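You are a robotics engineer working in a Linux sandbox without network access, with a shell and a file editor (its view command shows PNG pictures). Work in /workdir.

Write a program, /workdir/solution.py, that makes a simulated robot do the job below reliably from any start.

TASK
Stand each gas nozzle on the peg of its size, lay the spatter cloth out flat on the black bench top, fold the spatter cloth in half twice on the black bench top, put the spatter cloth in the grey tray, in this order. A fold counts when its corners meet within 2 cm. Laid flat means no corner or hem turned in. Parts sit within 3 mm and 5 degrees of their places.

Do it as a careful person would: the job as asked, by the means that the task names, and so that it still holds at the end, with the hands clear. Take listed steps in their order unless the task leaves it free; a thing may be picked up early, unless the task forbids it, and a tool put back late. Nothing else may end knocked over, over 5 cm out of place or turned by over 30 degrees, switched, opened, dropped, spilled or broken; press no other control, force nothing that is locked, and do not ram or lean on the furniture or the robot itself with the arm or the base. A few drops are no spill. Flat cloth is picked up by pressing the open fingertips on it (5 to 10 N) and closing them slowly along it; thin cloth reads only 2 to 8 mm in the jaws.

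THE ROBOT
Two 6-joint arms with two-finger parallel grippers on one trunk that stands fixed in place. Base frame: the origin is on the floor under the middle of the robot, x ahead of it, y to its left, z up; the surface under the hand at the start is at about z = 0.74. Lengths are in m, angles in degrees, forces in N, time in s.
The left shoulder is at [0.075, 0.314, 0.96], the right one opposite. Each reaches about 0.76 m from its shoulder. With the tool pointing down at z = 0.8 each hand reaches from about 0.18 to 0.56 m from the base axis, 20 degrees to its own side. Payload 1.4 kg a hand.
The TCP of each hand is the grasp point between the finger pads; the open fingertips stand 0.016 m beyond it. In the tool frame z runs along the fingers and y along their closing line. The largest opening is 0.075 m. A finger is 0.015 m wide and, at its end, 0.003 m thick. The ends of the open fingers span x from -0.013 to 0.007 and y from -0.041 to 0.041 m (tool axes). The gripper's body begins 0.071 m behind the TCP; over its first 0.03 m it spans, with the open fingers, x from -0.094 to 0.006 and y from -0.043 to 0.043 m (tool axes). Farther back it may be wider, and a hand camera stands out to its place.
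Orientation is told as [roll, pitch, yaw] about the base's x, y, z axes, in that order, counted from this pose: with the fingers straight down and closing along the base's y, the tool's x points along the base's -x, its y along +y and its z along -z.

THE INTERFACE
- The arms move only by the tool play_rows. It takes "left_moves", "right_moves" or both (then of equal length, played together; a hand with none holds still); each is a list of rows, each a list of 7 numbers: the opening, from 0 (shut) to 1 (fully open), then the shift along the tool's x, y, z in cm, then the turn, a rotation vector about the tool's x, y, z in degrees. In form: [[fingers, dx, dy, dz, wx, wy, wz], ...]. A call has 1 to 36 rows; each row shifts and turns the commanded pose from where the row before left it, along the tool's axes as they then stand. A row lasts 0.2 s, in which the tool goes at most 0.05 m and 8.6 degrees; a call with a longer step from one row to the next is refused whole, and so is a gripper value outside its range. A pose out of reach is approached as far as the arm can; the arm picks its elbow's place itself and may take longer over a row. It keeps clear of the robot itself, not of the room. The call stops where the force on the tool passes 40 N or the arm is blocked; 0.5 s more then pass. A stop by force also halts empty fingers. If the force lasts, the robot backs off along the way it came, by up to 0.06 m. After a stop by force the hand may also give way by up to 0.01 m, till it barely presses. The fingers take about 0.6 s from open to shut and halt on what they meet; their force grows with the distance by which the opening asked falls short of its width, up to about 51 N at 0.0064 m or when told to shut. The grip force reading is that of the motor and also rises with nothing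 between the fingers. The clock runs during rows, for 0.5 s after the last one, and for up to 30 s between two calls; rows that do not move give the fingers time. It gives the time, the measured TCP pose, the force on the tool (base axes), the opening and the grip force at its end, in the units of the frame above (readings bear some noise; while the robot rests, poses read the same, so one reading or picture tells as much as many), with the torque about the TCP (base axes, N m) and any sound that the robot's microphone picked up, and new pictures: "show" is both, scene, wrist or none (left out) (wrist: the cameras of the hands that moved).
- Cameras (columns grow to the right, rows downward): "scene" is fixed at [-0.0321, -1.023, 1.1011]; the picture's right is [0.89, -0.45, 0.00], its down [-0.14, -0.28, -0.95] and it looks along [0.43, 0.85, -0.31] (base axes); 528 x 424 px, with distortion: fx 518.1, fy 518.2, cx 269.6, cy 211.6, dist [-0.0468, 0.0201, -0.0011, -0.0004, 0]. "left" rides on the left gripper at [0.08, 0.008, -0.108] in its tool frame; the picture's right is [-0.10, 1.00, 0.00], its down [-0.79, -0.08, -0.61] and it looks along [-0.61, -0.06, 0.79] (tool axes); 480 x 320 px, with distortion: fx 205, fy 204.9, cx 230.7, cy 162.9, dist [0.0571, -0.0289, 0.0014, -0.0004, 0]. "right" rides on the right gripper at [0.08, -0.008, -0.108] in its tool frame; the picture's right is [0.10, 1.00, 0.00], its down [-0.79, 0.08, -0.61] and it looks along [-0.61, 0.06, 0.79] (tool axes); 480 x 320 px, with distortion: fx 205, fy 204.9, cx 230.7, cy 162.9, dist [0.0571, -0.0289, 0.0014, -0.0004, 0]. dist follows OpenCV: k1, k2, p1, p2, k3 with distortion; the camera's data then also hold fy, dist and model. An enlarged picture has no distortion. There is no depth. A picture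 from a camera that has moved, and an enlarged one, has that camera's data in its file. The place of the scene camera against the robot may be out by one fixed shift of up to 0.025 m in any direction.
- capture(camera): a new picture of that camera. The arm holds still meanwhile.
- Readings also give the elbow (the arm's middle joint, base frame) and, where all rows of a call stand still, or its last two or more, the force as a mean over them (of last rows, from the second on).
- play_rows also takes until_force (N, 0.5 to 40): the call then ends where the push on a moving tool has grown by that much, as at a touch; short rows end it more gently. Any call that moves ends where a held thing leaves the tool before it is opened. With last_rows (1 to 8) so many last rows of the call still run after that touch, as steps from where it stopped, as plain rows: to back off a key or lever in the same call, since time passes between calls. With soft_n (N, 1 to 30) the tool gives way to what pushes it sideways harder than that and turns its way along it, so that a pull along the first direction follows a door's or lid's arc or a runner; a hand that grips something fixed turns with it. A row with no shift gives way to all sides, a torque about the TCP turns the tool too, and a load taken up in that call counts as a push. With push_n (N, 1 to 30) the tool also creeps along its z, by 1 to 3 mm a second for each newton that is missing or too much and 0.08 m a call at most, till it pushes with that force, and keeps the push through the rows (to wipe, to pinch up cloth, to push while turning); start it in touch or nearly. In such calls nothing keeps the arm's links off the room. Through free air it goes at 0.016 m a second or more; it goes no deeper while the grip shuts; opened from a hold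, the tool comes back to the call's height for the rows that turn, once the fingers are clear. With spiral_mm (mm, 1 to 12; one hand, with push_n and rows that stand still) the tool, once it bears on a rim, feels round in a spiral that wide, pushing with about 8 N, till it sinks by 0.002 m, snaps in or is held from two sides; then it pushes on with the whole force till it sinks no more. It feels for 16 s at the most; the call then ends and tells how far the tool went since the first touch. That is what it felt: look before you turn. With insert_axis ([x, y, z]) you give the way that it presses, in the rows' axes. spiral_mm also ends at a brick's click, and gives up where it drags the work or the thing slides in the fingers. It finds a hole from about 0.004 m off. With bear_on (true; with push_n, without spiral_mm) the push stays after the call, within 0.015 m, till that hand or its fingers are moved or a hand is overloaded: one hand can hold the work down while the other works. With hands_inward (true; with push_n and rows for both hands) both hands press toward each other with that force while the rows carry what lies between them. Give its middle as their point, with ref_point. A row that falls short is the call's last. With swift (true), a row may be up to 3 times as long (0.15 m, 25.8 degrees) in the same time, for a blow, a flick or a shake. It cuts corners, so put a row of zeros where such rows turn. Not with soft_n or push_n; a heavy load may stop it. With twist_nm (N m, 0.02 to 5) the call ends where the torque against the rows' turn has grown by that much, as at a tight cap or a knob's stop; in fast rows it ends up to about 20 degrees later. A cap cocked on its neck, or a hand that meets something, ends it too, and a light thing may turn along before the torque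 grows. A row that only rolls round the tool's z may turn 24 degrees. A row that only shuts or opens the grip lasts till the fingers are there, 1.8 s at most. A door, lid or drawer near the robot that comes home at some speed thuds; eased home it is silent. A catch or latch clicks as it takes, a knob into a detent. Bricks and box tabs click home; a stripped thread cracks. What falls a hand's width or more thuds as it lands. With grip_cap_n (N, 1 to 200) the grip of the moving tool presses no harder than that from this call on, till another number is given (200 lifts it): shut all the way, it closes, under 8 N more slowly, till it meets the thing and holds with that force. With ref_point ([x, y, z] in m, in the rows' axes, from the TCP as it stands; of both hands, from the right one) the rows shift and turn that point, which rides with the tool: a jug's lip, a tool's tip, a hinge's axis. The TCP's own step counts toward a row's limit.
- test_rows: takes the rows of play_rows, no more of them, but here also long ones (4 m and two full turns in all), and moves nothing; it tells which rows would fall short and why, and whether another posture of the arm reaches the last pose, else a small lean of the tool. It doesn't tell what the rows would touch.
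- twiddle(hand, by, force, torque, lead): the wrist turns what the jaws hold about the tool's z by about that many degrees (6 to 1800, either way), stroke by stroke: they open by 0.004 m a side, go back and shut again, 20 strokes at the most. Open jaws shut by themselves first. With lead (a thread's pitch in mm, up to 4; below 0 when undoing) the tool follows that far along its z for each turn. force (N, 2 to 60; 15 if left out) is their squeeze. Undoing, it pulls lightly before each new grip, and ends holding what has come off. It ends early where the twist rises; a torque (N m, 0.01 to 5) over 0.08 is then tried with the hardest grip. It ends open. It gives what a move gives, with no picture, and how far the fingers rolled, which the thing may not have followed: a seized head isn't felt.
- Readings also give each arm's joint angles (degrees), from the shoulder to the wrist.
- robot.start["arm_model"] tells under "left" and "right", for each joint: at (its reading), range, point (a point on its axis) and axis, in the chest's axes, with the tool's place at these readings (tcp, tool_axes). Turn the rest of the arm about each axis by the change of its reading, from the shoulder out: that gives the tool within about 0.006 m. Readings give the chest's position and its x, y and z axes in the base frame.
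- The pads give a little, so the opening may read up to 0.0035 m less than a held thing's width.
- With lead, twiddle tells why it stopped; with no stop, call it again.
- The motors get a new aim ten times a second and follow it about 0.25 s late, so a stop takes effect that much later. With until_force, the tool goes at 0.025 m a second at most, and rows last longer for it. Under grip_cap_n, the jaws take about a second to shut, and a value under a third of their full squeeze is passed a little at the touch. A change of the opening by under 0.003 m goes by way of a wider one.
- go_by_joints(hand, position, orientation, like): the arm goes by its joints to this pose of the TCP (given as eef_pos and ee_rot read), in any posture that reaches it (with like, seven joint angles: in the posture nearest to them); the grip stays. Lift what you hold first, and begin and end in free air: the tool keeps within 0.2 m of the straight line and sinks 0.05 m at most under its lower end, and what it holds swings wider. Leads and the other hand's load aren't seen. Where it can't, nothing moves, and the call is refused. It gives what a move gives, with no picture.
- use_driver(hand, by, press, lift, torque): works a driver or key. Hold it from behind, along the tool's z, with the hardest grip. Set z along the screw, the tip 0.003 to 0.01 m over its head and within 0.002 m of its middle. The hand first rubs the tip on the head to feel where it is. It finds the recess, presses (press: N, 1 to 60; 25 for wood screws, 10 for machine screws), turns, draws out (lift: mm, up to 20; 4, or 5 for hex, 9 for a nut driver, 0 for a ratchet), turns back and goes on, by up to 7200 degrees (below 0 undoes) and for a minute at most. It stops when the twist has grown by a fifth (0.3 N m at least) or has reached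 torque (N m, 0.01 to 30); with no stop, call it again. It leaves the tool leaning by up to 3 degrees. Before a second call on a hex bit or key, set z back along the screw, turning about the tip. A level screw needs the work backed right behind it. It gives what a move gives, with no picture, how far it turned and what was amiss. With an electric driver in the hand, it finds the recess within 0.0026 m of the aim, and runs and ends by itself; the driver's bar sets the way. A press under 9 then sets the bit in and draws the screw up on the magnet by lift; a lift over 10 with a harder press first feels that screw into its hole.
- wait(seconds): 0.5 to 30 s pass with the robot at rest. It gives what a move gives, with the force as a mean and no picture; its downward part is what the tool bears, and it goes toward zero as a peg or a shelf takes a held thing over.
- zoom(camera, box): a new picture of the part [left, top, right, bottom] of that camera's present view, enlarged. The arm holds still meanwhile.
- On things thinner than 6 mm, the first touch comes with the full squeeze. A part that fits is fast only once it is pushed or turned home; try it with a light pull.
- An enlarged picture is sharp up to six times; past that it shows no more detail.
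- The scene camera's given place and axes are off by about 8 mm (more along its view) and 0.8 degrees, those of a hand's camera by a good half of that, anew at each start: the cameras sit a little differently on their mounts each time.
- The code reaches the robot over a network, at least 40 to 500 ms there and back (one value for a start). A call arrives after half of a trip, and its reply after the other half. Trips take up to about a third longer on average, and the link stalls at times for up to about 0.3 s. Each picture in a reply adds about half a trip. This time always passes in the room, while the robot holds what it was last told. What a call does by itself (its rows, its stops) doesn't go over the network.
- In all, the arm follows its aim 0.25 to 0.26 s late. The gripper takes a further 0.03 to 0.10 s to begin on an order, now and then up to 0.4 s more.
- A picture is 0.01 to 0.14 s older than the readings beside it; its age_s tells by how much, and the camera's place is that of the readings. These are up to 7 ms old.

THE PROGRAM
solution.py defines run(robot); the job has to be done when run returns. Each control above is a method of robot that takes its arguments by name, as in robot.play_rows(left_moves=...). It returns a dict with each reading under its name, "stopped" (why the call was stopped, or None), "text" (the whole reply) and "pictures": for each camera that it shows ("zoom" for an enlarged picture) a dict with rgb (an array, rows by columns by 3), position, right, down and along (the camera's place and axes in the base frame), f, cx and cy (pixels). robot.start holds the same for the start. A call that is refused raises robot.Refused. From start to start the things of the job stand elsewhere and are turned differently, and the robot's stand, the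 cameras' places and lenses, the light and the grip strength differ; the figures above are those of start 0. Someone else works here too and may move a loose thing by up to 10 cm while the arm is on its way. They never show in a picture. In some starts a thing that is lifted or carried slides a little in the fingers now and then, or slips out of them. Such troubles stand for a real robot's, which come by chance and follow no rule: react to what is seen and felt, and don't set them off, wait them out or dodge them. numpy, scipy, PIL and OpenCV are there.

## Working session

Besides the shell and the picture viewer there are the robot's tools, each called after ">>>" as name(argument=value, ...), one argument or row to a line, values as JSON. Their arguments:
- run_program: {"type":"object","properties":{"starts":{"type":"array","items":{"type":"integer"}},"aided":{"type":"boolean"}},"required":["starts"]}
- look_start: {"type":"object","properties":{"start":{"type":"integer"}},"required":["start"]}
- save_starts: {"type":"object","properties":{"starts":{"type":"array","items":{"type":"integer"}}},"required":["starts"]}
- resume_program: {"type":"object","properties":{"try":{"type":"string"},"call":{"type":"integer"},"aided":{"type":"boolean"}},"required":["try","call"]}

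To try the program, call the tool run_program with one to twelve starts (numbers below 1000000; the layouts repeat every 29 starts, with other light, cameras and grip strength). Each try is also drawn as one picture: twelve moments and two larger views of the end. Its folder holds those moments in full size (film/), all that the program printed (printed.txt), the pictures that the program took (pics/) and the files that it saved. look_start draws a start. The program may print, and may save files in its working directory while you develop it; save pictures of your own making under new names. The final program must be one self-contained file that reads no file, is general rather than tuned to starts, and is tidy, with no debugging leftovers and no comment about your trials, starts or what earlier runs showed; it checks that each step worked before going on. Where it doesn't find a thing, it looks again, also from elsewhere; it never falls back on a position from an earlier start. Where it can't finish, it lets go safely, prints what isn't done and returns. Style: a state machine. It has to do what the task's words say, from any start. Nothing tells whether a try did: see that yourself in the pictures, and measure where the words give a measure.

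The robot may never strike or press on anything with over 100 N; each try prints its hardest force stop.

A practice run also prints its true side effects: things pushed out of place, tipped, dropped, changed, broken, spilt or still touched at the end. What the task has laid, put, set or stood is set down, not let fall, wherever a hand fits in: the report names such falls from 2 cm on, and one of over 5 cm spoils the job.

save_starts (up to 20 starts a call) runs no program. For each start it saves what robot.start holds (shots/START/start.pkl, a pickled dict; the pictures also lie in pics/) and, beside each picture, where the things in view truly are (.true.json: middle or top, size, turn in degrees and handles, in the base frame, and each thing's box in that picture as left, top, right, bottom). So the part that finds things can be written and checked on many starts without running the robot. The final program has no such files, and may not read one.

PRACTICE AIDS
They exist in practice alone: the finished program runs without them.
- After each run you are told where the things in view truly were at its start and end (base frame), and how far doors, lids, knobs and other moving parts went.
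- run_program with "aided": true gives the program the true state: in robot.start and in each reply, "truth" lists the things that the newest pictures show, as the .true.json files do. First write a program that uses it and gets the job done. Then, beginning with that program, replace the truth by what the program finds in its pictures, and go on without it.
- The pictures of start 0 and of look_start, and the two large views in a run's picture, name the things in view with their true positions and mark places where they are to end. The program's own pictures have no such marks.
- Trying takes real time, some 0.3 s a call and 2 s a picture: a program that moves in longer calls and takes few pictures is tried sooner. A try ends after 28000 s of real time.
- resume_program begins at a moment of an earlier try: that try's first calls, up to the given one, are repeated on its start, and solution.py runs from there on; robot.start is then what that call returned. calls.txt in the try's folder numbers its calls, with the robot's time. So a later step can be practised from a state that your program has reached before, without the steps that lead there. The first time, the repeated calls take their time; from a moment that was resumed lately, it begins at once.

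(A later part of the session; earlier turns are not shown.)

>>> run_program(
  starts=[0,6,10,13,14,17,26,21,1,2,16,5],
  aided=true,
)

```text
start 0: the program ran to its end; ended at 166 s after 84 calls; force stops 0; side effects: none; picture: runs/086_start0/film.png
truly, at the start (base frame, m): ten millimetre gas nozzle middle [0.366, 0.531, 0.756], turned -15.0 degrees; thirteen millimetre gas nozzle middle [0.625, 0.392, 0.758], turned -105.0 degrees; sixteen millimetre gas nozzle middle [0.457, 0.342, 0.759], turned 96.0 degrees; nineteen millimetre gas nozzle middle [0.601, 0.487, 0.761], turned 48.0 degrees; twenty-two millimetre gas nozzle middle [0.561, 0.374, 0.762], turned -52.0 degrees; twenty-five millimetre gas nozzle middle [0.343, 0.399, 0.763], turned 165.0 degrees; spatter cloth middle [0.518, -0.065, 0.745], its own corners [[0.482, -0.095, 0.744], [0.379, -0.282, 0.741], [0.405, -0.151, 0.742], [0.694, 0.148, 0.765]], 52% lying open; black bench top top [0.6, -0.03, 0.74], turned -90.0 degrees; grey tray top [0.452, -0.446, 0.744], turned -95.0 degrees; wide bush middle [0.445, 0.79, 0.757], turned -90.0 degrees; grey tray middle [0.452, -0.446, 0.757], turned -95.0 degrees; corner boss middle [0.5, 0.79, 0.757], turned -90.0 degrees; wide bush middle [0.445, 0.84, 0.757], turned -90.0 degrees
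truly, at the end (base frame, m): ten millimetre gas nozzle middle [0.366, 0.531, 0.756], turned -15.0 degrees; thirteen millimetre gas nozzle middle [0.625, 0.392, 0.758], turned -105.0 degrees; sixteen millimetre gas nozzle middle [0.457, 0.342, 0.759], turned 96.0 degrees; nineteen millimetre gas nozzle middle [0.601, 0.487, 0.761], turned 48.0 degrees; twenty-two millimetre gas nozzle middle [0.561, 0.374, 0.762], turned -52.0 degrees; twenty-five millimetre gas nozzle middle [0.343, 0.399, 0.763], turned 165.0 degrees; spatter cloth middle [0.429, -0.046, 0.741], its own corners [[0.255, 0.182, 0.741], [0.245, -0.257, 0.741], [0.598, -0.267, 0.741], [0.605, 0.17, 0.741]], 100% lying open; black bench top top [0.6, -0.03, 0.74], turned -90.0 degrees; grey tray top [0.452, -0.446, 0.744], turned -95.0 degrees; grey tray middle [0.452, -0.446, 0.757], turned -95.0 degrees; wide bush middle [0.445, 0.79, 0.757], turned -90.0 degrees
#53 s L[-12,-17,0,2] s[424,343,448,350]b5 2.4 2.7
#83 n L[-1,3,-3,0] s[446,355,448,352]b5 2.7/2.7
Not done: fold the cloth once; fold the cloth twice; put the cloth in the tray
real 272

start 6: the program ran to its end; ended at 360 s after 226 calls; force stops 0; side effects: none; picture: runs/086_start6/film.png
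truly, at the start (base frame, m): ten millimetre gas nozzle middle [0.524, 0.439, 0.756], turned 126.0 degrees; thirteen millimetre gas nozzle middle [0.65, 0.454, 0.758], turned 172.0 degrees; sixteen millimetre gas nozzle middle [0.439, 0.428, 0.759], turned -138.0 degrees; nineteen millimetre gas nozzle middle [0.31, 0.47, 0.761], turned 123.0 degrees; twenty-two millimetre gas nozzle middle [0.426, 0.492, 0.762], turned -53.0 degrees; twenty-five millimetre gas nozzle middle [0.329, 0.597, 0.763], turned 134.0 degrees; spatter cloth middle [0.445, 0.08, 0.745], its own corners [[0.406, 0.056, 0.744], [0.279, -0.116, 0.741], [0.322, 0.01, 0.742], [0.648, 0.268, 0.765]], 51% lying open; black bench top top [0.6, 0.07, 0.74], turned -90.0 degrees; grey tray top [0.451, -0.37, 0.744], turned -90.0 degrees; grey tray middle [0.451, -0.37, 0.757], turned -90.0 degrees
truly, at the end (base frame, m): ten millimetre gas nozzle middle [0.524, 0.439, 0.756], turned 126.0 degrees; thirteen millimetre gas nozzle middle [0.65, 0.454, 0.758], turned 172.0 degrees; sixteen millimetre gas nozzle middle [0.439, 0.428, 0.759], turned -138.0 degrees; nineteen millimetre gas nozzle middle [0.31, 0.47, 0.761], turned 123.0 degrees; twenty-two millimetre gas nozzle middle [0.426, 0.492, 0.762], turned -53.0 degrees; twenty-five millimetre gas nozzle middle [0.329, 0.597, 0.763], turned 134.0 degrees; spatter cloth middle [0.495, 0.054, 0.742], its own corners [[0.293, 0.262, 0.741], [0.367, -0.17, 0.741], [0.672, -0.136, 0.75], [0.644, 0.272, 0.741]], 91% lying open; black bench top top [0.6, 0.07, 0.74], turned -90.0 degrees; grey tray top [0.451, -0.37, 0.744], turned -90.0 degrees; grey tray middle [0.451, -0.37, 0.757], turned -90.0 degrees
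#45 s L[-17,-6,-1,-1] s[423,335,439,350]b5 2.0 2.3
#78 n L[0,3,-4,2] s[442,351,436,348]b4 2.3/2.3
#109 f L[1,-81,-5,-45] s[445,274,416,313]b6 2.6/2.0
#152 n L[-1,-6,-7,1] s[440,339,435,350]b18 2.3/0.0 1.7
#166 nF3 L[-3,-8,-90,-84] s[441,341,346,271]b122 2.3
#187 n3F3 L[-3,-6,-16,-9] s[433,333,429,346]b23
#207 n3F3F2 L[0,-55,-108,2] s[434,300,345,352]b87 2.0
Not done: lay the cloth flat; fold the cloth once; fold the cloth twice; put the cloth in the tray
real 564

start 10: the program ran to its end; ended at 141 s after 76 calls; force stops 0; side effects: none; picture: runs/086_start10/film.png
truly, at the start (base frame, m): ten millimetre gas nozzle middle [0.449, 0.48, 0.756], turned 47.0 degrees; thirteen millimetre gas nozzle middle [0.584, 0.433, 0.758], turned 77.0 degrees; sixteen millimetre gas nozzle middle [0.323, 0.357, 0.759], turned -120.0 degrees; nineteen millimetre gas nozzle middle [0.382, 0.352, 0.761], turned 14.0 degrees; twenty-two millimetre gas nozzle middle [0.637, 0.454, 0.762], turned 86.0 degrees; twenty-five millimetre gas nozzle middle [0.469, 0.361, 0.763], turned 137.0 degrees; spatter cloth middle [0.44, -0.046, 0.745], its own corners [[0.4, -0.069, 0.744], [0.267, -0.236, 0.741], [0.315, -0.112, 0.742], [0.649, 0.135, 0.765]], 52% lying open; black bench top top [0.6, -0.03, 0.74], turned -90.0 degrees; grey tray top [0.508, -0.455, 0.744], turned -92.0 degrees
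truly, at the end (base frame, m): ten millimetre gas nozzle middle [0.449, 0.48, 0.756], turned 47.0 degrees; thirteen millimetre gas nozzle middle [0.584, 0.433, 0.758], turned 77.0 degrees; sixteen millimetre gas nozzle middle [0.323, 0.357, 0.759], turned -120.0 degrees; nineteen millimetre gas nozzle middle [0.382, 0.352, 0.761], turned 14.0 degrees; twenty-two millimetre gas nozzle middle [0.637, 0.454, 0.762], turned 86.0 degrees; twenty-five millimetre gas nozzle middle [0.469, 0.361, 0.763], turned 137.0 degrees; spatter cloth middle [0.441, -0.039, 0.741], its own corners [[0.252, 0.177, 0.745], [0.269, -0.258, 0.741], [0.62, -0.251, 0.741], [0.606, 0.184, 0.741]], 100% lying open; black bench top top [0.6, -0.03, 0.74], turned -90.0 degrees; grey tray top [0.508, -0.455, 0.744], turned -92.0 degrees; grey tray middle [0.508, -0.455, 0.757], turned -92.0 degrees; wide bush middle [0.445, 0.79, 0.757], turned -90.0 degrees
#44 s L[-18,-11,0,0] s[411,347,448,346]b9 2.0 2.3
#75 n L[-5,1,-5,4] s[434,365,441,358]b9 2.3/2.3
Not done: fold the cloth once; fold the cloth twice; put the cloth in the tray
real 229

start 13: the program ran to its end; ended at 339 s after 206 calls; force stops 0; side effects: none; picture: runs/086_start13/film.png
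truly, at the start (base frame, m): ten millimetre gas nozzle middle [0.314, 0.54, 0.756], turned 133.0 degrees; thirteen millimetre gas nozzle middle [0.326, 0.598, 0.758], turned 101.0 degrees; sixteen millimetre gas nozzle middle [0.33, 0.645, 0.759], turned 124.0 degrees; nineteen millimetre gas nozzle middle [0.566, 0.495, 0.761], turned 91.0 degrees; twenty-two millimetre gas nozzle middle [0.439, 0.523, 0.762], turned 78.0 degrees; twenty-five millimetre gas nozzle middle [0.404, 0.636, 0.763], turned 177.0 degrees; spatter cloth middle [0.496, 0.102, 0.745], its own corners [[0.457, 0.078, 0.744], [0.33, -0.095, 0.741], [0.372, 0.031, 0.742], [0.706, 0.284, 0.76]], 52% lying open; black bench top top [0.6, 0.12, 0.74], turned -90.0 degrees; grey tray top [0.465, -0.275, 0.744], turned -101.0 degrees; grey tray middle [0.465, -0.275, 0.757], turned -101.0 degrees
truly, at the end (base frame, m): ten millimetre gas nozzle middle [0.314, 0.54, 0.756], turned 133.0 degrees; thirteen millimetre gas nozzle middle [0.326, 0.598, 0.758], turned 101.0 degrees; sixteen millimetre gas nozzle middle [0.33, 0.645, 0.759], turned 124.0 degrees; nineteen millimetre gas nozzle middle [0.566, 0.495, 0.761], turned 91.0 degrees; twenty-two millimetre gas nozzle middle [0.439, 0.523, 0.762], turned 78.0 degrees; twenty-five millimetre gas nozzle middle [0.404, 0.636, 0.763], turned 177.0 degrees; spatter cloth middle [0.472, 0.137, 0.743], its own corners [[0.343, 0.373, 0.743], [0.26, -0.002, 0.741], [0.597, -0.112, 0.741], [0.642, 0.244, 0.744]], 86% lying open; black bench top top [0.6, 0.12, 0.74], turned -90.0 degrees; grey tray top [0.465, -0.275, 0.744], turned -101.0 degrees; grey tray middle [0.465, -0.275, 0.757], turned -101.0 degrees
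#48 s L[-15,-11,-91,-16] s[419,343,379,328]b70 1.9 2.7
#69 s3 L[-13,2,-96,-24] s[420,343,376,313]b34
#89 s33 L[-13,2,-88,-33] s[419,325,376,297]b31
#111 s332 L[-14,-20,-83,-15] s[420,331,378,319]b56
#147 n L[1,4,-70,-1] s[438,355,385,324]b61 2.7/2.7
#166 n3 L[-1,3,-101,-27] s[436,353,382,303]b54
#187 n33 L[-2,3,-96,-64] s[434,354,390,287]b57
Not done: lay the cloth flat; fold the cloth once; fold the cloth twice; put the cloth in the tray
real 552

start 14: the program ran to its end; ended at 171 s after 91 calls; force stops 0; side effects: none; picture: runs/086_start14/film.png
truly, at the start (base frame, m): ten millimetre gas nozzle middle [0.405, 0.496, 0.756], turned 58.0 degrees; thirteen millimetre gas nozzle middle [0.295, 0.395, 0.758], turned -3.0 degrees; sixteen millimetre gas nozzle middle [0.34, 0.44, 0.759], turned -85.0 degrees; nineteen millimetre gas nozzle middle [0.488, 0.425, 0.761], turned 105.0 degrees; twenty-two millimetre gas nozzle middle [0.538, 0.446, 0.762], turned 90.0 degrees; twenty-five millimetre gas nozzle middle [0.411, 0.404, 0.763], turned 34.0 degrees; spatter cloth middle [0.346, 0.026, 0.745], its own corners [[0.308, 0.0, 0.744], [0.187, -0.177, 0.741], [0.226, -0.05, 0.742], [0.541, 0.222, 0.765]], 52% lying open; black bench top top [0.5, 0.02, 0.74], turned -90.0 degrees; grey tray top [0.422, -0.388, 0.744], turned -93.0 degrees; wide bush middle [0.345, 0.84, 0.757], turned -90.0 degrees; corner boss middle [0.4, 0.84, 0.757], turned -90.0 degrees; wide bush middle [0.345, 0.89, 0.757], turned -90.0 degrees
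truly, at the end (base frame, m): ten millimetre gas nozzle middle [0.405, 0.496, 0.756], turned 58.0 degrees; thirteen millimetre gas nozzle middle [0.295, 0.395, 0.758], turned -3.0 degrees; sixteen millimetre gas nozzle middle [0.34, 0.44, 0.759], turned -85.0 degrees; nineteen millimetre gas nozzle middle [0.488, 0.425, 0.761], turned 105.0 degrees; twenty-two millimetre gas nozzle middle [0.538, 0.446, 0.762], turned 90.0 degrees; twenty-five millimetre gas nozzle middle [0.411, 0.404, 0.763], turned 34.0 degrees; spatter cloth middle [0.316, 0.056, 0.743], its own corners [[0.171, 0.237, 0.744], [0.198, -0.17, 0.741], [0.534, -0.118, 0.741], [0.382, 0.227, 0.744]], 86% lying open; black bench top top [0.5, 0.02, 0.74], turned -90.0 degrees; grey tray top [0.422, -0.388, 0.744], turned -93.0 degrees; grey tray middle [0.422, -0.388, 0.757], turned -93.0 degrees; wide bush middle [0.345, 0.84, 0.757], turned -90.0 degrees; corner boss middle [0.4, 0.84, 0.757], turned -90.0 degrees
spread_out: a corner of the cloth is not where it was
#36 s L[-135,-216,-42,-74] s[401,175,456,233]b125 2.0
#62 s L[-26,-21,-58,-177] s[388,333,383,271]b75 2.2/2.3
#90 s0 L[-32,-10,-63,-139] s[338,455,385,345]b96
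Not done: lay the cloth flat; fold the cloth once; fold the cloth twice; put the cloth in the tray
real 266

start 17: the program ran to its end; ended at 315 s after 196 calls; force stops 0; side effects: none; picture: runs/086_start17/film.png
truly, at the start (base frame, m): ten millimetre gas nozzle middle [0.581, 0.482, 0.756], turned 22.0 degrees; thirteen millimetre gas nozzle middle [0.456, 0.399, 0.758], turned -76.0 degrees; sixteen millimetre gas nozzle middle [0.408, 0.298, 0.759], turned 171.0 degrees; nineteen millimetre gas nozzle middle [0.53, 0.393, 0.761], turned 13.0 degrees; twenty-two millimetre gas nozzle middle [0.595, 0.36, 0.762], turned 129.0 degrees; twenty-five millimetre gas nozzle middle [0.286, 0.37, 0.763], turned 22.0 degrees; spatter cloth middle [0.406, -0.053, 0.745], its own corners [[0.367, -0.079, 0.744], [0.246, -0.255, 0.741], [0.285, -0.128, 0.742], [0.602, 0.142, 0.765]], 52% lying open; black bench top top [0.55, -0.08, 0.74], turned -90.0 degrees; grey tray top [0.437, -0.46, 0.744], turned -85.0 degrees; wide bush middle [0.395, 0.74, 0.757], turned -90.0 degrees; corner boss middle [0.45, 0.74, 0.757], turned -90.0 degrees; wide bush middle [0.395, 0.79, 0.757], turned -90.0 degrees; slotted top plate middle [0.32, 0.835, 0.766], turned -90.0 degrees; corner boss middle [0.5, 0.74, 0.757], turned -90.0 degrees; corner boss middle [0.45, 0.79, 0.757], turned -90.0 degrees; grey tray middle [0.437, -0.46, 0.757], turned -85.0 degrees
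truly, at the end (base frame, m): ten millimetre gas nozzle middle [0.581, 0.482, 0.756], turned 22.0 degrees; thirteen millimetre gas nozzle middle [0.456, 0.399, 0.758], turned -76.0 degrees; sixteen millimetre gas nozzle middle [0.408, 0.298, 0.759], turned 171.0 degrees; nineteen millimetre gas nozzle middle [0.53, 0.393, 0.761], turned 13.0 degrees; twenty-two millimetre gas nozzle middle [0.595, 0.36, 0.762], turned 129.0 degrees; twenty-five millimetre gas nozzle middle [0.286, 0.37, 0.763], turned 22.0 degrees; spatter cloth middle [0.327, -0.071, 0.74], its own corners [[0.167, 0.084, 0.694], [0.196, -0.227, 0.671], [0.472, -0.303, 0.741], [0.484, 0.131, 0.741]], 82% lying open; black bench top top [0.55, -0.08, 0.74], turned -90.0 degrees; grey tray top [0.437, -0.46, 0.744], turned -85.0 degrees; grey tray middle [0.437, -0.46, 0.757], turned -85.0 degrees
#41 s L[-53,-51,-5,3] s[438,277,466,349]b101 1.7 2.3
#63 s1 L[-42,-7,-5,4] s[406,347,471,357]b8
#86 s10 L[-30,-1,-6,-5] s[412,353,446,346]b14
#115 s101 L[-36,-24,-7,-13] s[362,331,443,333]b68
lay_near_hem: the hands do not get to their places
#131 n101 L[-36,-24,-7,-13] s[369,309,440,340]b64
lay_near_hem: the hands do not get to their places
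#147 n101 L[-36,-24,-7,-13] s[371,309,442,335]b62
#173 n101F0 L[-157,-50,-8,-34] s[340,284,434,257]b72 2.0
Not done: lay the cloth flat; fold the cloth once; fold the cloth twice; put the cloth in the tray
real 422

start 26: the program ran to its end; ended at 381 s after 213 calls; force stops 0; side effects: none; picture: runs/086_start26/film.png
truly, at the start (base frame, m): ten millimetre gas nozzle middle [0.401, 0.4, 0.756], turned -73.0 degrees; thirteen millimetre gas nozzle middle [0.32, 0.406, 0.758], turned 57.0 degrees; sixteen millimetre gas nozzle middle [0.377, 0.469, 0.759], turned 83.0 degrees; nineteen millimetre gas nozzle middle [0.273, 0.432, 0.761], turned -87.0 degrees; twenty-two millimetre gas nozzle middle [0.229, 0.371, 0.762], turned 40.0 degrees; twenty-five millimetre gas nozzle middle [0.28, 0.31, 0.763], turned -149.0 degrees; spatter cloth middle [0.391, -0.102, 0.745], its own corners [[0.352, -0.128, 0.744], [0.232, -0.305, 0.741], [0.271, -0.177, 0.742], [0.587, 0.092, 0.765]], 51% lying open; black bench top top [0.5, -0.08, 0.74], turned -90.0 degrees; grey tray top [0.376, -0.462, 0.744], turned -82.0 degrees; nozzle leaflet middle [0.695, 0.247, 0.873], turned -91.0 degrees
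truly, at the end (base frame, m): ten millimetre gas nozzle middle [0.401, 0.4, 0.756], turned -73.0 degrees; thirteen millimetre gas nozzle middle [0.32, 0.406, 0.758], turned 57.0 degrees; sixteen millimetre gas nozzle middle [0.377, 0.469, 0.759], turned 83.0 degrees; nineteen millimetre gas nozzle middle [0.273, 0.432, 0.761], turned -87.0 degrees; twenty-two millimetre gas nozzle middle [0.229, 0.371, 0.762], turned 40.0 degrees; twenty-five millimetre gas nozzle middle [0.28, 0.31, 0.763], turned -149.0 degrees; spatter cloth middle [0.37, -0.07, 0.741], its own corners [[0.184, 0.155, 0.741], [0.198, -0.283, 0.741], [0.544, -0.283, 0.741], [0.538, 0.147, 0.741]], 100% lying open; black bench top top [0.5, -0.08, 0.74], turned -90.0 degrees; grey tray top [0.376, -0.462, 0.744], turned -82.0 degrees; grey tray middle [0.376, -0.462, 0.757], turned -82.0 degrees; wide bush middle [0.345, 0.74, 0.757], turned -90.0 degrees; corner boss middle [0.4, 0.74, 0.757], turned -90.0 degrees; corner boss middle [0.45, 0.74, 0.757], turned -90.0 degrees; corner boss middle [0.45, 0.79, 0.757], turned -90.0 degrees
#50 s L[-22,-4,-5,-1] s[419,348,442,349]b21 2.3 2.7
#89 n L[-12,-37,-10,2] s[408,353,422,356]b72 2.5/2.3
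#111 n1 L[-23,-32,-12,2] s[414,299,463,357]b19
#132 n12 L[-3,-34,-27,3] s[431,329,416,362]b49
#163 f L[-5,-81,-8,-52] s[434,286,450,301]b12 2.1/2.1
#204 n L[-2,-4,-10,4] s[445,331,433,358]b27 2.3/1.5
free_corner: the hands do not get to their places
#212 nF1 L[-2,-4,-10,4] s[437,356,429,357]b17
Not done: fold the cloth once; fold the cloth twice; put the cloth in the tray
real 572

start 21: the program ran to its end; ended at 129 s after 73 calls; force stops 0; side effects: none; picture: runs/086_start21/film.png
truly, at the start (base frame, m): ten millimetre gas nozzle middle [0.378, 0.471, 0.756], turned 170.0 degrees; thirteen millimetre gas nozzle middle [0.285, 0.463, 0.758], turned 46.0 degrees; sixteen millimetre gas nozzle middle [0.468, 0.596, 0.759], turned -119.0 degrees; nineteen millimetre gas nozzle middle [0.408, 0.623, 0.761], turned 20.0 degrees; twenty-two millimetre gas nozzle middle [0.387, 0.542, 0.762], turned 0.0 degrees; twenty-five millimetre gas nozzle middle [0.571, 0.507, 0.763], turned -29.0 degrees; spatter cloth middle [0.515, 0.141, 0.745], its own corners [[0.477, 0.116, 0.744], [0.351, -0.058, 0.741], [0.393, 0.073, 0.742], [0.729, 0.32, 0.752]], 52% lying open; black bench top top [0.6, 0.12, 0.74], turned -90.0 degrees; grey tray top [0.555, -0.311, 0.744], turned -92.0 degrees
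truly, at the end (base frame, m): ten millimetre gas nozzle middle [0.378, 0.471, 0.756], turned 170.0 degrees; thirteen millimetre gas nozzle middle [0.285, 0.463, 0.758], turned 46.0 degrees; sixteen millimetre gas nozzle middle [0.468, 0.596, 0.759], turned -119.0 degrees; nineteen millimetre gas nozzle middle [0.408, 0.623, 0.761], turned 20.0 degrees; twenty-two millimetre gas nozzle middle [0.387, 0.542, 0.762], turned 0.0 degrees; twenty-five millimetre gas nozzle middle [0.571, 0.507, 0.763], turned -29.0 degrees; spatter cloth middle [0.387, 0.155, 0.751], its own corners [[0.338, 0.235, 0.764], [0.324, -0.069, 0.756], [0.42, 0.189, 0.742], [0.517, 0.323, 0.745]], 35% lying open; black bench top top [0.6, 0.12, 0.74], turned -90.0 degrees; grey tray top [0.555, -0.311, 0.744], turned -92.0 degrees; grey tray middle [0.555, -0.311, 0.757], turned -92.0 degrees
#57 s L[-136,-75,-275,-151] s[413,66,435,44]b155 2.7 0.0 2.3
spread_out: a corner of the cloth is not where it was
#72 s L[-136,-75,-275,-151] s[417,62,430,50]b157
Not done: lay the cloth flat; fold the cloth once; fold the cloth twice; put the cloth in the tray
real 236

start 1: the program ran to its end; ended at 171 s after 84 calls; force stops 0; side effects: none; picture: runs/086_start1/film.png
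truly, at the start (base frame, m): ten millimetre gas nozzle middle [0.388, 0.447, 0.756], turned -37.0 degrees; thirteen millimetre gas nozzle middle [0.467, 0.362, 0.758], turned -84.0 degrees; sixteen millimetre gas nozzle middle [0.412, 0.398, 0.759], turned -49.0 degrees; nineteen millimetre gas nozzle middle [0.491, 0.42, 0.761], turned -2.0 degrees; twenty-two millimetre gas nozzle middle [0.573, 0.395, 0.762], turned 152.0 degrees; twenty-five millimetre gas nozzle middle [0.499, 0.472, 0.763], turned 113.0 degrees; spatter cloth middle [0.43, 0.041, 0.745], its own corners [[0.397, 0.009, 0.744], [0.306, -0.185, 0.741], [0.324, -0.053, 0.742], [0.591, 0.266, 0.765]], 51% lying open; black bench top top [0.55, 0.02, 0.74], turned -90.0 degrees; grey tray top [0.436, -0.385, 0.744], turned -109.0 degrees
truly, at the end (base frame, m): ten millimetre gas nozzle middle [0.388, 0.447, 0.756], turned -37.0 degrees; thirteen millimetre gas nozzle middle [0.467, 0.362, 0.758], turned -84.0 degrees; sixteen millimetre gas nozzle middle [0.412, 0.398, 0.759], turned -49.0 degrees; nineteen millimetre gas nozzle middle [0.491, 0.42, 0.761], turned -2.0 degrees; twenty-two millimetre gas nozzle middle [0.573, 0.395, 0.762], turned 152.0 degrees; twenty-five millimetre gas nozzle middle [0.499, 0.472, 0.763], turned 113.0 degrees; spatter cloth middle [0.4, 0.038, 0.741], its own corners [[0.209, 0.255, 0.741], [0.23, -0.183, 0.741], [0.579, -0.172, 0.742], [0.564, 0.261, 0.741]], 100% lying open; black bench top top [0.55, 0.02, 0.74], turned -90.0 degrees; grey tray top [0.436, -0.385, 0.744], turned -109.0 degrees; grey tray middle [0.436, -0.385, 0.757], turned -109.0 degrees; wide bush middle [0.395, 0.84, 0.757], turned -90.0 degrees
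#44 s L[-20,-8,-10,-5] s[420,346,431,350]b12 6.5 2.9
#83 n L[-1,-1,-7,5] s[444,355,444,358]b5 2.2/2.5
Not done: fold the cloth once; fold the cloth twice; put the cloth in the tray
real 285

start 2: the program ran to its end; ended at 230 s after 132 calls; force stops 0; side effects: none; picture: runs/086_start2/film.png
truly, at the start (base frame, m): ten millimetre gas nozzle middle [0.421, 0.461, 0.756], turned -51.0 degrees; thirteen millimetre gas nozzle middle [0.381, 0.414, 0.758], turned 133.0 degrees; sixteen millimetre gas nozzle middle [0.37, 0.327, 0.759], turned -24.0 degrees; nineteen millimetre gas nozzle middle [0.494, 0.387, 0.761], turned 112.0 degrees; twenty-two millimetre gas nozzle middle [0.334, 0.464, 0.762], turned -111.0 degrees; twenty-five millimetre gas nozzle middle [0.301, 0.36, 0.763], turned 32.0 degrees; spatter cloth middle [0.414, -0.014, 0.745], its own corners [[0.381, -0.046, 0.744], [0.294, -0.241, 0.741], [0.309, -0.109, 0.742], [0.571, 0.214, 0.765]], 52% lying open; black bench top top [0.55, -0.03, 0.74], turned -90.0 degrees; grey tray top [0.408, -0.443, 0.744], turned -104.0 degrees; wide bush middle [0.395, 0.79, 0.757], turned -90.0 degrees; corner boss middle [0.45, 0.79, 0.757], turned -90.0 degrees; wide bush middle [0.395, 0.84, 0.757], turned -90.0 degrees; slotted top plate middle [0.32, 0.885, 0.766], turned -90.0 degrees; corner boss middle [0.5, 0.79, 0.757], turned -90.0 degrees
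truly, at the end (base frame, m): ten millimetre gas nozzle middle [0.421, 0.461, 0.756], turned -51.0 degrees; thirteen millimetre gas nozzle middle [0.381, 0.414, 0.758], turned 133.0 degrees; sixteen millimetre gas nozzle middle [0.37, 0.327, 0.759], turned -24.0 degrees; nineteen millimetre gas nozzle middle [0.494, 0.387, 0.761], turned 112.0 degrees; twenty-two millimetre gas nozzle middle [0.334, 0.464, 0.762], turned -111.0 degrees; twenty-five millimetre gas nozzle middle [0.301, 0.36, 0.763], turned 32.0 degrees; spatter cloth middle [0.4, -0.021, 0.741], its own corners [[0.215, 0.203, 0.743], [0.223, -0.236, 0.741], [0.576, -0.238, 0.741], [0.569, 0.196, 0.741]], 100% lying open; grey tray top [0.408, -0.443, 0.744], turned -104.0 degrees; grey tray middle [0.408, -0.443, 0.757], turned -104.0 degrees; wide bush middle [0.395, 0.79, 0.757], turned -90.0 degrees; corner boss middle [0.45, 0.79, 0.757], turned -90.0 degrees
#40 s L[-20,-8,-2,-1] s[421,347,440,352]b6 2.7 2.5
#69 n L[-3,1,-6,4] s[438,361,438,351]b8 2.2/2.4
#101 f L[-7,-50,-4,-37] s[436,310,433,315]b11 2.2/2.2
#131 n L[-1,3,-6,4] s[442,358,434,355]b10 2.2/2.2
Not done: fold the cloth once; fold the cloth twice; put the cloth in the tray
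real 378

start 16: the program ran to its end; ended at 414 s after 259 calls; force stops 0; side effects: none; picture: runs/086_start16/film.png
truly, at the start (base frame, m): ten millimetre gas nozzle middle [0.509, 0.462, 0.756], turned 104.0 degrees; thirteen millimetre gas nozzle middle [0.572, 0.454, 0.758], turned 134.0 degrees; sixteen millimetre gas nozzle middle [0.584, 0.519, 0.759], turned -167.0 degrees; nineteen millimetre gas nozzle middle [0.449, 0.542, 0.761], turned -46.0 degrees; twenty-two millimetre gas nozzle middle [0.389, 0.542, 0.762], turned -120.0 degrees; twenty-five millimetre gas nozzle middle [0.351, 0.387, 0.763], turned 68.0 degrees; spatter cloth middle [0.45, 0.046, 0.745], its own corners [[0.417, 0.014, 0.744], [0.323, -0.178, 0.741], [0.342, -0.046, 0.742], [0.614, 0.269, 0.765]], 51% lying open; black bench top top [0.6, 0.02, 0.74], turned -90.0 degrees; grey tray top [0.45, -0.38, 0.744], turned -72.0 degrees; wide bush middle [0.445, 0.84, 0.757], turned -90.0 degrees; grey tray middle [0.45, -0.38, 0.757], turned -72.0 degrees
truly, at the end (base frame, m): ten millimetre gas nozzle middle [0.509, 0.462, 0.756], turned 104.0 degrees; thirteen millimetre gas nozzle middle [0.572, 0.454, 0.758], turned 134.0 degrees; sixteen millimetre gas nozzle middle [0.584, 0.519, 0.759], turned -167.0 degrees; nineteen millimetre gas nozzle middle [0.449, 0.542, 0.761], turned -46.0 degrees; twenty-five millimetre gas nozzle middle [0.351, 0.387, 0.763], turned 68.0 degrees; spatter cloth middle [0.447, 0.017, 0.741], its own corners [[0.267, 0.242, 0.741], [0.27, -0.197, 0.741], [0.623, -0.196, 0.741], [0.621, 0.225, 0.743]], 99% lying open; black bench top top [0.6, 0.02, 0.74], turned -90.0 degrees; grey tray top [0.45, -0.38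, 0.744], turned -72.0 degrees; grey tray middle [0.45, -0.38, 0.757], turned -72.0 degrees
#49 s L[-40,-3,-1,-37] s[410,350,444,326]b8 2.6 2.3
#85 n L[-10,-1,-70,-57] s[420,353,398,351]b52 2.6/2.3
#107 n3 L[-16,1,-90,-68] s[425,361,372,345]b8
#126 n33 L[-15,2,-94,-72] s[425,350,364,337]b51
#161 f L[-15,4,-100,-57] s[426,351,336,349]b16 1.7/1.7
#198 n L[-2,3,-17,-8] s[437,348,424,343]b10 2.0/2.3
#228 f L[-7,-28,-13,-1] s[439,330,434,348]b15 2.0/2.3
Not done: lay the cloth flat; fold the cloth once; fold the cloth twice; put the cloth in the tray
real 628

start 5: the program ran to its end; ended at 120 s after 78 calls; force stops 0; side effects: none; picture: runs/086_start5/film.png
truly, at the start (base frame, m): ten millimetre gas nozzle middle [0.416, 0.41, 0.756], turned 133.0 degrees; thirteen millimetre gas nozzle middle [0.365, 0.492, 0.758], turned -154.0 degrees; sixteen millimetre gas nozzle middle [0.306, 0.417, 0.759], turned -116.0 degrees; nineteen millimetre gas nozzle middle [0.567, 0.499, 0.761], turned -131.0 degrees; twenty-two millimetre gas nozzle middle [0.473, 0.343, 0.762], turned -62.0 degrees; twenty-five millimetre gas nozzle middle [0.604, 0.345, 0.763], turned -87.0 degrees; spatter cloth middle [0.462, -0.047, 0.745], its own corners [[0.424, -0.073, 0.744], [0.306, -0.252, 0.741], [0.343, -0.124, 0.742], [0.654, 0.153, 0.765]], 52% lying open; black bench top top [0.6, -0.03, 0.74], turned -90.0 degrees; grey tray top [0.469, -0.455, 0.744], turned -95.0 degrees; wide bush middle [0.445, 0.79, 0.757], turned -90.0 degrees; corner boss middle [0.5, 0.79, 0.757], turned -90.0 degrees
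truly, at the end (base frame, m): ten millimetre gas nozzle middle [0.416, 0.41, 0.756], turned 133.0 degrees; thirteen millimetre gas nozzle middle [0.365, 0.492, 0.758], turned -154.0 degrees; sixteen millimetre gas nozzle middle [0.306, 0.417, 0.759], turned -116.0 degrees; nineteen millimetre gas nozzle middle [0.567, 0.499, 0.761], turned -131.0 degrees; twenty-two millimetre gas nozzle middle [0.473, 0.343, 0.762], turned -62.0 degrees; twenty-five millimetre gas nozzle middle [0.604, 0.345, 0.763], turned -87.0 degrees; spatter cloth middle [0.445, -0.043, 0.741], its own corners [[0.269, 0.186, 0.741], [0.264, -0.255, 0.741], [0.617, -0.261, 0.744], [0.616, 0.177, 0.741]], 100% lying open; black bench top top [0.6, -0.03, 0.74], turned -90.0 degrees; grey tray top [0.469, -0.455, 0.744], turned -95.0 degrees; grey tray middle [0.469, -0.455, 0.757], turned -95.0 degrees; wide bush middle [0.445, 0.79, 0.757], turned -90.0 degrees
#49 s L[-16,-2,-1,-3] s[424,352,447,349]b8 2.7 2.3
#77 n L[1,3,-2,-3] s[442,359,445,355]b6 2.3/2.3
Not done: fold the cloth once; fold the cloth twice; put the cloth in the tray
real 197
```

```bash
cd /workdir; sed -n 320,416p src/70_cloth.py; cat src/90_job.py
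```

```text
        """
        self.choose_place()
        self.passes.append('spread')
        facing = np.array([-1.0, 0.0]) if open_side is None else open_side
        hems = [(flaw, ends) for flaw, ends in outline.whole_hems() if ends[0].ways[1] @ facing < 0.5]
        turned = outline.turned_hem()
        if hems:
            hold = self.take_hem(min(hems, key=lambda hem: hem[0])[1], self.HEM)
        elif turned and self.seek_flaps:
            self.seek_flaps = False
            hold = self.take_turned_hem(*turned)
        else:
            hold = self.take_hem(self.widest_tips(outline), self.TIP)
        self.seek_flaps = True
        self.lay(self.DRAPE, hold)

    def lay_near_hem(self, corners):
        """Lifts the near hem, so that it falls open and draws the cloth taut, and smooths it."""
        settled = min(corner.p[0] for corner in corners[2:]) > self.near + 0.3 and not self.flaws(corners)[1]
        way = self.NEAR_LIFT if settled or self.passes[-1:] == ['far'] else self.DRAPE
        self.passes.append('near')
        self.choose_place()
        self.lay(way, self.take_hem(corners[:2], self.NEAR_HEM))
        self.smooth(-1, 0.02)

    def lay_far_hem(self, corners):
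        """Lifts the far hem a little, so that what is tucked under falls out, and smooths it."""
        self.passes.append('far')
        self.lay(self.FAR_LIFT, self.take_hem(corners[:1:-1], self.FAR_HEM))
        self.smooth(1, 0.065)

    def wipe_corner(self, corners, k):
        """Holds the cloth down near its middle and strokes it out toward one corner."""
        self.wiped.append(k)
        arm, places = self.arms[k in (1, 2)], flat_places(corners)
        other, middle = self.other(arm), places.mean(0)
        slant = unit(places[k] - middle)
        path = middle + np.linspace(0.13, 0.28, 6)[:, None] * slant
        path = path[:max(2, np.sum(self.room.clearances()(path) > 0.012))]
        R = arm.tilted(path[-1], 0)
        self.stroke(arm, [(place, R) for place in path],
                    (middle - slant * 0.07, pointing(-90 * other.side, 28)), 0.0015, 1)

    def stroke(self, arm, path, pin, top, count):
        """Strokes along a path of (place, axes) while the other hand holds the cloth down at the pin."""
        holder = Hands(self.other(arm))
        self.hands.hover([path[0] if each is arm else pin for each in self.arms], 0.06, 0.0)
        holder.set_down([pin], top + 0.001, 12.0)
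        for _ in range(count):
            Hands(arm).slide([[goal] for goal in path], top, 2.0)
        holder.lift_off(12.0)

    def free_corner(self, corners, k):
        """Lifts the cloth beside a corner that is tucked under, and lands it so that the corner trails."""
        self.freed.append(k)
        arm, corner = self.arms[k in (1, 2)], Corner(corners[k].crossing, corners[k].ways)
        hands, inward = Hands(arm), unit(corner.ways[0] + corner.ways[1])
        self.take({arm: corner}, self.BESIDE)
        place, R = arm.tips()[:2], arm.pose()[1]
        self.carry(hands, [[tips_at(place + inward * way, height, R)] for way, height in self.FREEING], 0.015)
        hands.let_go(0.045, 0.07)

    @staticmethod
    def is_spread(outline, corners):
        """Whether the cloth lies open and square to the robot, whatever its hems do."""
        lacks = [LONG, SHORT] * 2 - side_lengths(corners)
        return (-0.04 < lacks.min() and lacks.max() < 0.15 and outline.area > 0.75 * LONG * SHORT
                and abs(middle_and_yaw(corners)[1]) < 30)

    def flaws(self, corners):
        """Whether the near hem, the far hem and the short sides show a turned-in part or a ridge."""
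        slack = 0.002 * np.clip(len(self.passes) - 2, 0, 6)
        excess = side_lengths(corners) - [LONG, SHORT] * 2
        wrong = (excess < np.array([-0.009, 0.002] * 2) - slack) | (excess > 0.026 + slack)
        blunt = [corner.blunt > 0.014 + slack for corner in corners]
        return wrong[0] or any(blunt[:2]), wrong[2] or any(blunt[2:]), wrong[1] or wrong[3]

    def is_flat(self, corners):
        return self.passes[-1:] == ['near'] and not any(self.flaws(corners))

    def corner_to_wipe(self, corners):
        """The number of a corner that falls well short of its place, or None."""
        gaps = np.linalg.norm(flat_places(corners) - [corner.p for corner in corners], axis=1)
        due = [k for k in range(4) if gaps[k] > 0.03 and self.wiped.count(k) < 2 + self.freed.count(k)]
        return max(due, key=gaps.item) if due and self.passes[-1:] != ['far'] else None

    def corner_to_free(self, corners):
        """The number of a corner that stays blunt though the cloth has been drawn taut, or None."""
        due = [k for k in range(4) if 0.014 < corners[k].blunt < 0.06 and k not in self.freed]
        return due[0] if due and self.passes[-1:] == ['near'] and self.passes.count('near') > 1 else None

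    def far_hem_is_due(self, corners):
        near, far, _ = self.flaws(corners)
        return self.passes[-2:] == ['near'] * 2 or (self.passes[-1:] == ['near'] and (far or not near))

    # ---- the first fold



# ---------------------------------------------------------------- the job

class Job:
    """The state machine. A state does one step or check and gives the next state."""

    STEPS = ('stand the nozzles on their pegs', 'lay the cloth flat', 'fold the cloth once',
             'fold the cloth twice', 'put the cloth in the tray')

    def __init__(self, robot):
        link = Link(robot)
        self.left, self.right = Arm(link, 'left'), Arm(link, 'right')
        self.troubles = (Trouble, robot.Refused)
        self.nozzles = self.cloth = self.outline = self.corners = self.lie = None
        self.done = 0  # of the steps
        # how often a state may be entered, and the state that follows trouble in it
        self.rules = {
            self.survey: (3, self.survey),
            self.find_nozzles: (12, self.find_nozzles),
            self.move_nozzle: (20, self.find_nozzles),
            self.find_tray: (2, self.find_tray),
            self.check_flat: (36, self.check_flat),
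            self.spread_out: (7, self.check_flat),
            self.lay_near_hem: (12, self.check_flat),
            self.lay_far_hem: (5, self.check_flat),
            self.wipe_corner: (20, self.check_flat),
            self.free_corner: (6, self.check_flat),
            self.fold_first: (5, self.check_flat),
            self.check_halved: (12, self.check_halved),
            self.unfold: (3, self.check_flat),
            self.turn_lengthways: (5, self.check_halved),
            self.fold_second: (4, self.check_halved),
            self.wipe: (6, self.check_quartered),
            self.check_quartered: (12, self.check_quartered),
            self.turn_to_tray: (3, self.check_quartered),
            self.put_in_tray: (4, self.wipe),
            self.check_tray: (3, self.check_tray),
        }

    def run(self, state):
        visits = collections.Counter()
        while state is not None and visits[state] < self.rules[state][0]:
            visits[state] += 1
            try:
                state = state()
            except self.troubles as trouble:
                print(f'{state.__name__}: {trouble}')
                self.free_hands()
                state = self.rules[state][1]
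        self.free_hands()
        for arm in (self.left, self.right):
            arm.park()
        if self.done < len(self.STEPS):
            print('Not done:', '; '.join(self.STEPS[self.done:]))

    def free_hands(self):
        work = self.cloth or self.nozzles
        if work is not None:
            work.put_down()

    # ---- the nozzles

    def survey(self):
        survey = Survey(self.left, self.right)
        if not survey.make():
            raise Trouble('the peg strip is not seen well enough')
        self.right.park()
        self.nozzles = NozzleWork(self.left, survey.strip, Room(survey.strip))
        return self.find_nozzles

    def find_nozzles(self):
        self.nozzles.search()
        if len(self.nozzles.seated) == len(SIZES):
            self.done = 1
            return self.find_tray
        if not self.nozzles.loose:
            raise Trouble('a nozzle is not to be seen')
        return self.move_nozzle

    def move_nozzle(self):
        self.nozzles.move_one()
        return self.move_nozzle if self.nozzles.loose else self.find_nozzles

    # ---- the cloth

    def find_tray(self):
        self.left.park()
        self.cloth = ClothWork(self.left, self.right, self.nozzles.room)
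        self.cloth.find_tray()
        return self.check_flat

    def check_flat(self):
        self.outline = self.cloth.overview()
        self.corners, self.done = self.outline.corners(), 1
        if not self.cloth.is_spread(self.outline, self.corners):
            return self.spread_out
        if not self.cloth.is_flat(self.corners):
            if self.cloth.corner_to_wipe(self.corners) is not None:
                return self.wipe_corner
            if self.cloth.corner_to_free(self.corners) is not None:
                return self.free_corner
            return self.lay_far_hem if self.cloth.far_hem_is_due(self.corners) else self.lay_near_hem
        self.done = 2
        return self.fold_first

    def spread_out(self):
        self.cloth.spread_out(self.outline)
        return self.check_flat

    def lay_near_hem(self):
        self.cloth.lay_near_hem(self.corners)
        return self.check_flat

    def lay_far_hem(self):
        self.cloth.lay_far_hem(self.corners)
        return self.check_flat

    def wipe_corner(self):
        self.cloth.wipe_corner(self.corners, self.cloth.corner_to_wipe(self.corners))
        return self.check_flat

    def free_corner(self):
        self.cloth.free_corner(self.corners, self.cloth.corner_to_free(self.corners))
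        return self.check_flat

    def fold_first(self):
        self.lie = None
        self.cloth.fold_first(self.corners)
        return self.check_halved

    def check_halved(self):
        self.outline = self.cloth.overview(self.lie)
        yaw = self.outline.lengthways(-45)
        self.corners = self.outline.corners(yaw)
        self.lie = middle_and_yaw(self.corners)
        if not self.cloth.is_halved(self.corners, 2.0 if self.done == 3 else 1.0):
            return self.unfold
        self.done = 3
        return self.turn_lengthways if yaw < -45 else self.fold_second

    def unfold(self):
        self.cloth.spread_out(self.outline, across(direction(middle_and_yaw(self.corners)[1])))
        return self.check_flat

    def turn_lengthways(self):
        self.lie = self.cloth.turn_lengthways(self.corners)
        return self.check_halved

    def fold_second(self):
        self.lie = self.cloth.fold_second(self.corners)
        return self.wipe

    def look_at_packet(self):
        self.corners = self.cloth.packet(self.lie).corners(self.lie[1])
        self.lie = middle_and_yaw(self.corners)

    def wipe(self):
        self.look_at_packet()
        self.cloth.wipe(self.corners)
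        return self.check_quartered

    def check_quartered(self):
        self.look_at_packet()
        if self.done < 4 and not self.cloth.is_quartered(self.corners, 1.5):
            return self.wipe
        self.done = 4
        return self.put_in_tray if self.cloth.faces_tray(self.corners) else self.turn_to_tray

    def turn_to_tray(self):
        self.lie = self.cloth.turn_to_tray(self.corners)
        return self.check_quartered

    def put_in_tray(self):
        self.cloth.put_in_tray(self.corners)
        return self.check_tray

    def check_tray(self):
        if self.cloth.is_in_tray():
            self.done = 5


def run(robot):
    job = Job(robot)
    job.run(job.survey)
```

```bash
cd /workdir; cat /tmp/t6.py; cat dev/ov.py; python /tmp/t6.py '086' 2
```

```text
import glob,re,numpy as np,pickle,sys
for run in sorted(glob.glob('/workdir/runs/'+sys.argv[1]+'_*')):
    name=run.split('/')[-1]; T=open(run+'/log.txt').read().split('\n'); k=int(name.split('start')[-1])
    idx=[i for i,l in enumerate(T) if re.match(r'#\d+ [sn] L',l)][:int(sys.argv[2])]
    if not idx: continue
    pose=pickle.load(open(sorted(glob.glob(f'/workdir/runs/*_start{k}/cal.pkl'))[-1],'rb'))[4]
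    near=max(.225,pose[0]-.1755+.003); out=[]
    for i in idx:
        c=np.array(eval([l for l in T[:i] if l.startswith('   corners')][-1][11:]))
        out.append(T[i].split()[1]+' '+T[i].split()[2]+' x'+str((c[:,0]-round(near*1000)).tolist()).replace(' ',''))
    print(name[1:].replace('start',''),round(near,3),' | '.join(out))
# ov.py out cols run... : the overviews of check_flat with true corners
import sys; args=sys.argv[1:]; sys.argv=['x']; __name__='t'
exec(open('/workdir/dev/top.py').read())
ims=[]
for a in args[2:]:
    run,_,lim=a.partition('='); P,view,arms,strip=rig(run); n=0
    for i,p in enumerate(P):
        if p['cam']=='left' and p['box'] is None and p['state']['left_eef_pos'][2]>.97 and p['n']>3 and P[i-1]['cam']!='left' or (p['cam']=='left' and p['box'] is None and p['state']['left_eef_pos'][2]>.97 and p['n']>3 and P[i-1]['state']['left_eef_pos'][2]<.96):
            v=view(p); K=truth(P,p['n']); y0=strip.p[1]-.62
            g=Grid((.14,y0),(.74,y0+.66),.0024); im,seen=v.from_above(v.rgb,g,.742); im=im.copy(); im[~seen]//=4
            for j,q in enumerate(K): cv2.circle(im,tuple(g.cell(q[None,:2])[0][::-1].round().astype(int).tolist()),3,[(255,0,0),(0,255,0),(0,255,255),(255,0,255)][j],-1)
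            ims.append(label(np.ascontiguousarray(im[::-1,::-1]),f"{run.split('start')[-1]} #{p['n']}")); n+=1
            if lim and n>=int(lim): break
mont(ims,int(args[1]),f'/workdir/view/{args[0]}.png',1)
86_0 0.293 s L[-12,-17,0,2] x[-39,-15,318,313] | n L[-1,3,-3,0] x[-38,-48,305,312]
86_1 0.25 s L[-20,-8,-10,-5] x[-55,-3,337,287] | n L[-1,-1,-7,5] x[-41,-20,329,314]
86_10 0.295 s L[-18,-11,0,0] x[-38,-7,332,311] | n L[-5,1,-5,4] x[-43,-26,325,311]
86_13 0.287 s L[-15,-11,-91,-16] x[-20,-5,334,304] | n L[1,4,-70,-1] x[18,-21,332,354]
86_14 0.225 s L[-135,-216,-42,-74] x[24,-37,1,272] | s L[-26,-21,-58,-177] x[-6,-3,319,167]
86_16 0.299 s L[-40,-3,-1,-37] x[-29,-21,326,281] | n L[-10,-1,-70,-57] x[-72,-22,325,219]
86_17 0.242 s L[-53,-51,-5,3] x[-41,14,310,312]
86_2 0.246 s L[-20,-8,-2,-1] x[-28,-13,329,321] | n L[-3,1,-6,4] x[-34,-39,312,320]
86_21 0.293 s L[-136,-75,-275,-151] x[45,31,127,224] | s L[-136,-75,-275,-151] x[45,31,127,224]
86_26 0.225 s L[-22,-4,-5,-1] x[-43,-15,331,305] | n L[-12,-37,-10,2] x[-36,12,325,316]
86_5 0.3 s L[-16,-2,-1,-3] x[-38,-15,333,308] | n L[1,3,-2,-3] x[-31,-36,317,316]
86_6 0.298 s L[-17,-6,-1,-1] x[-30,-11,333,319] | n L[0,3,-4,2] x[-34,-35,318,318]
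```

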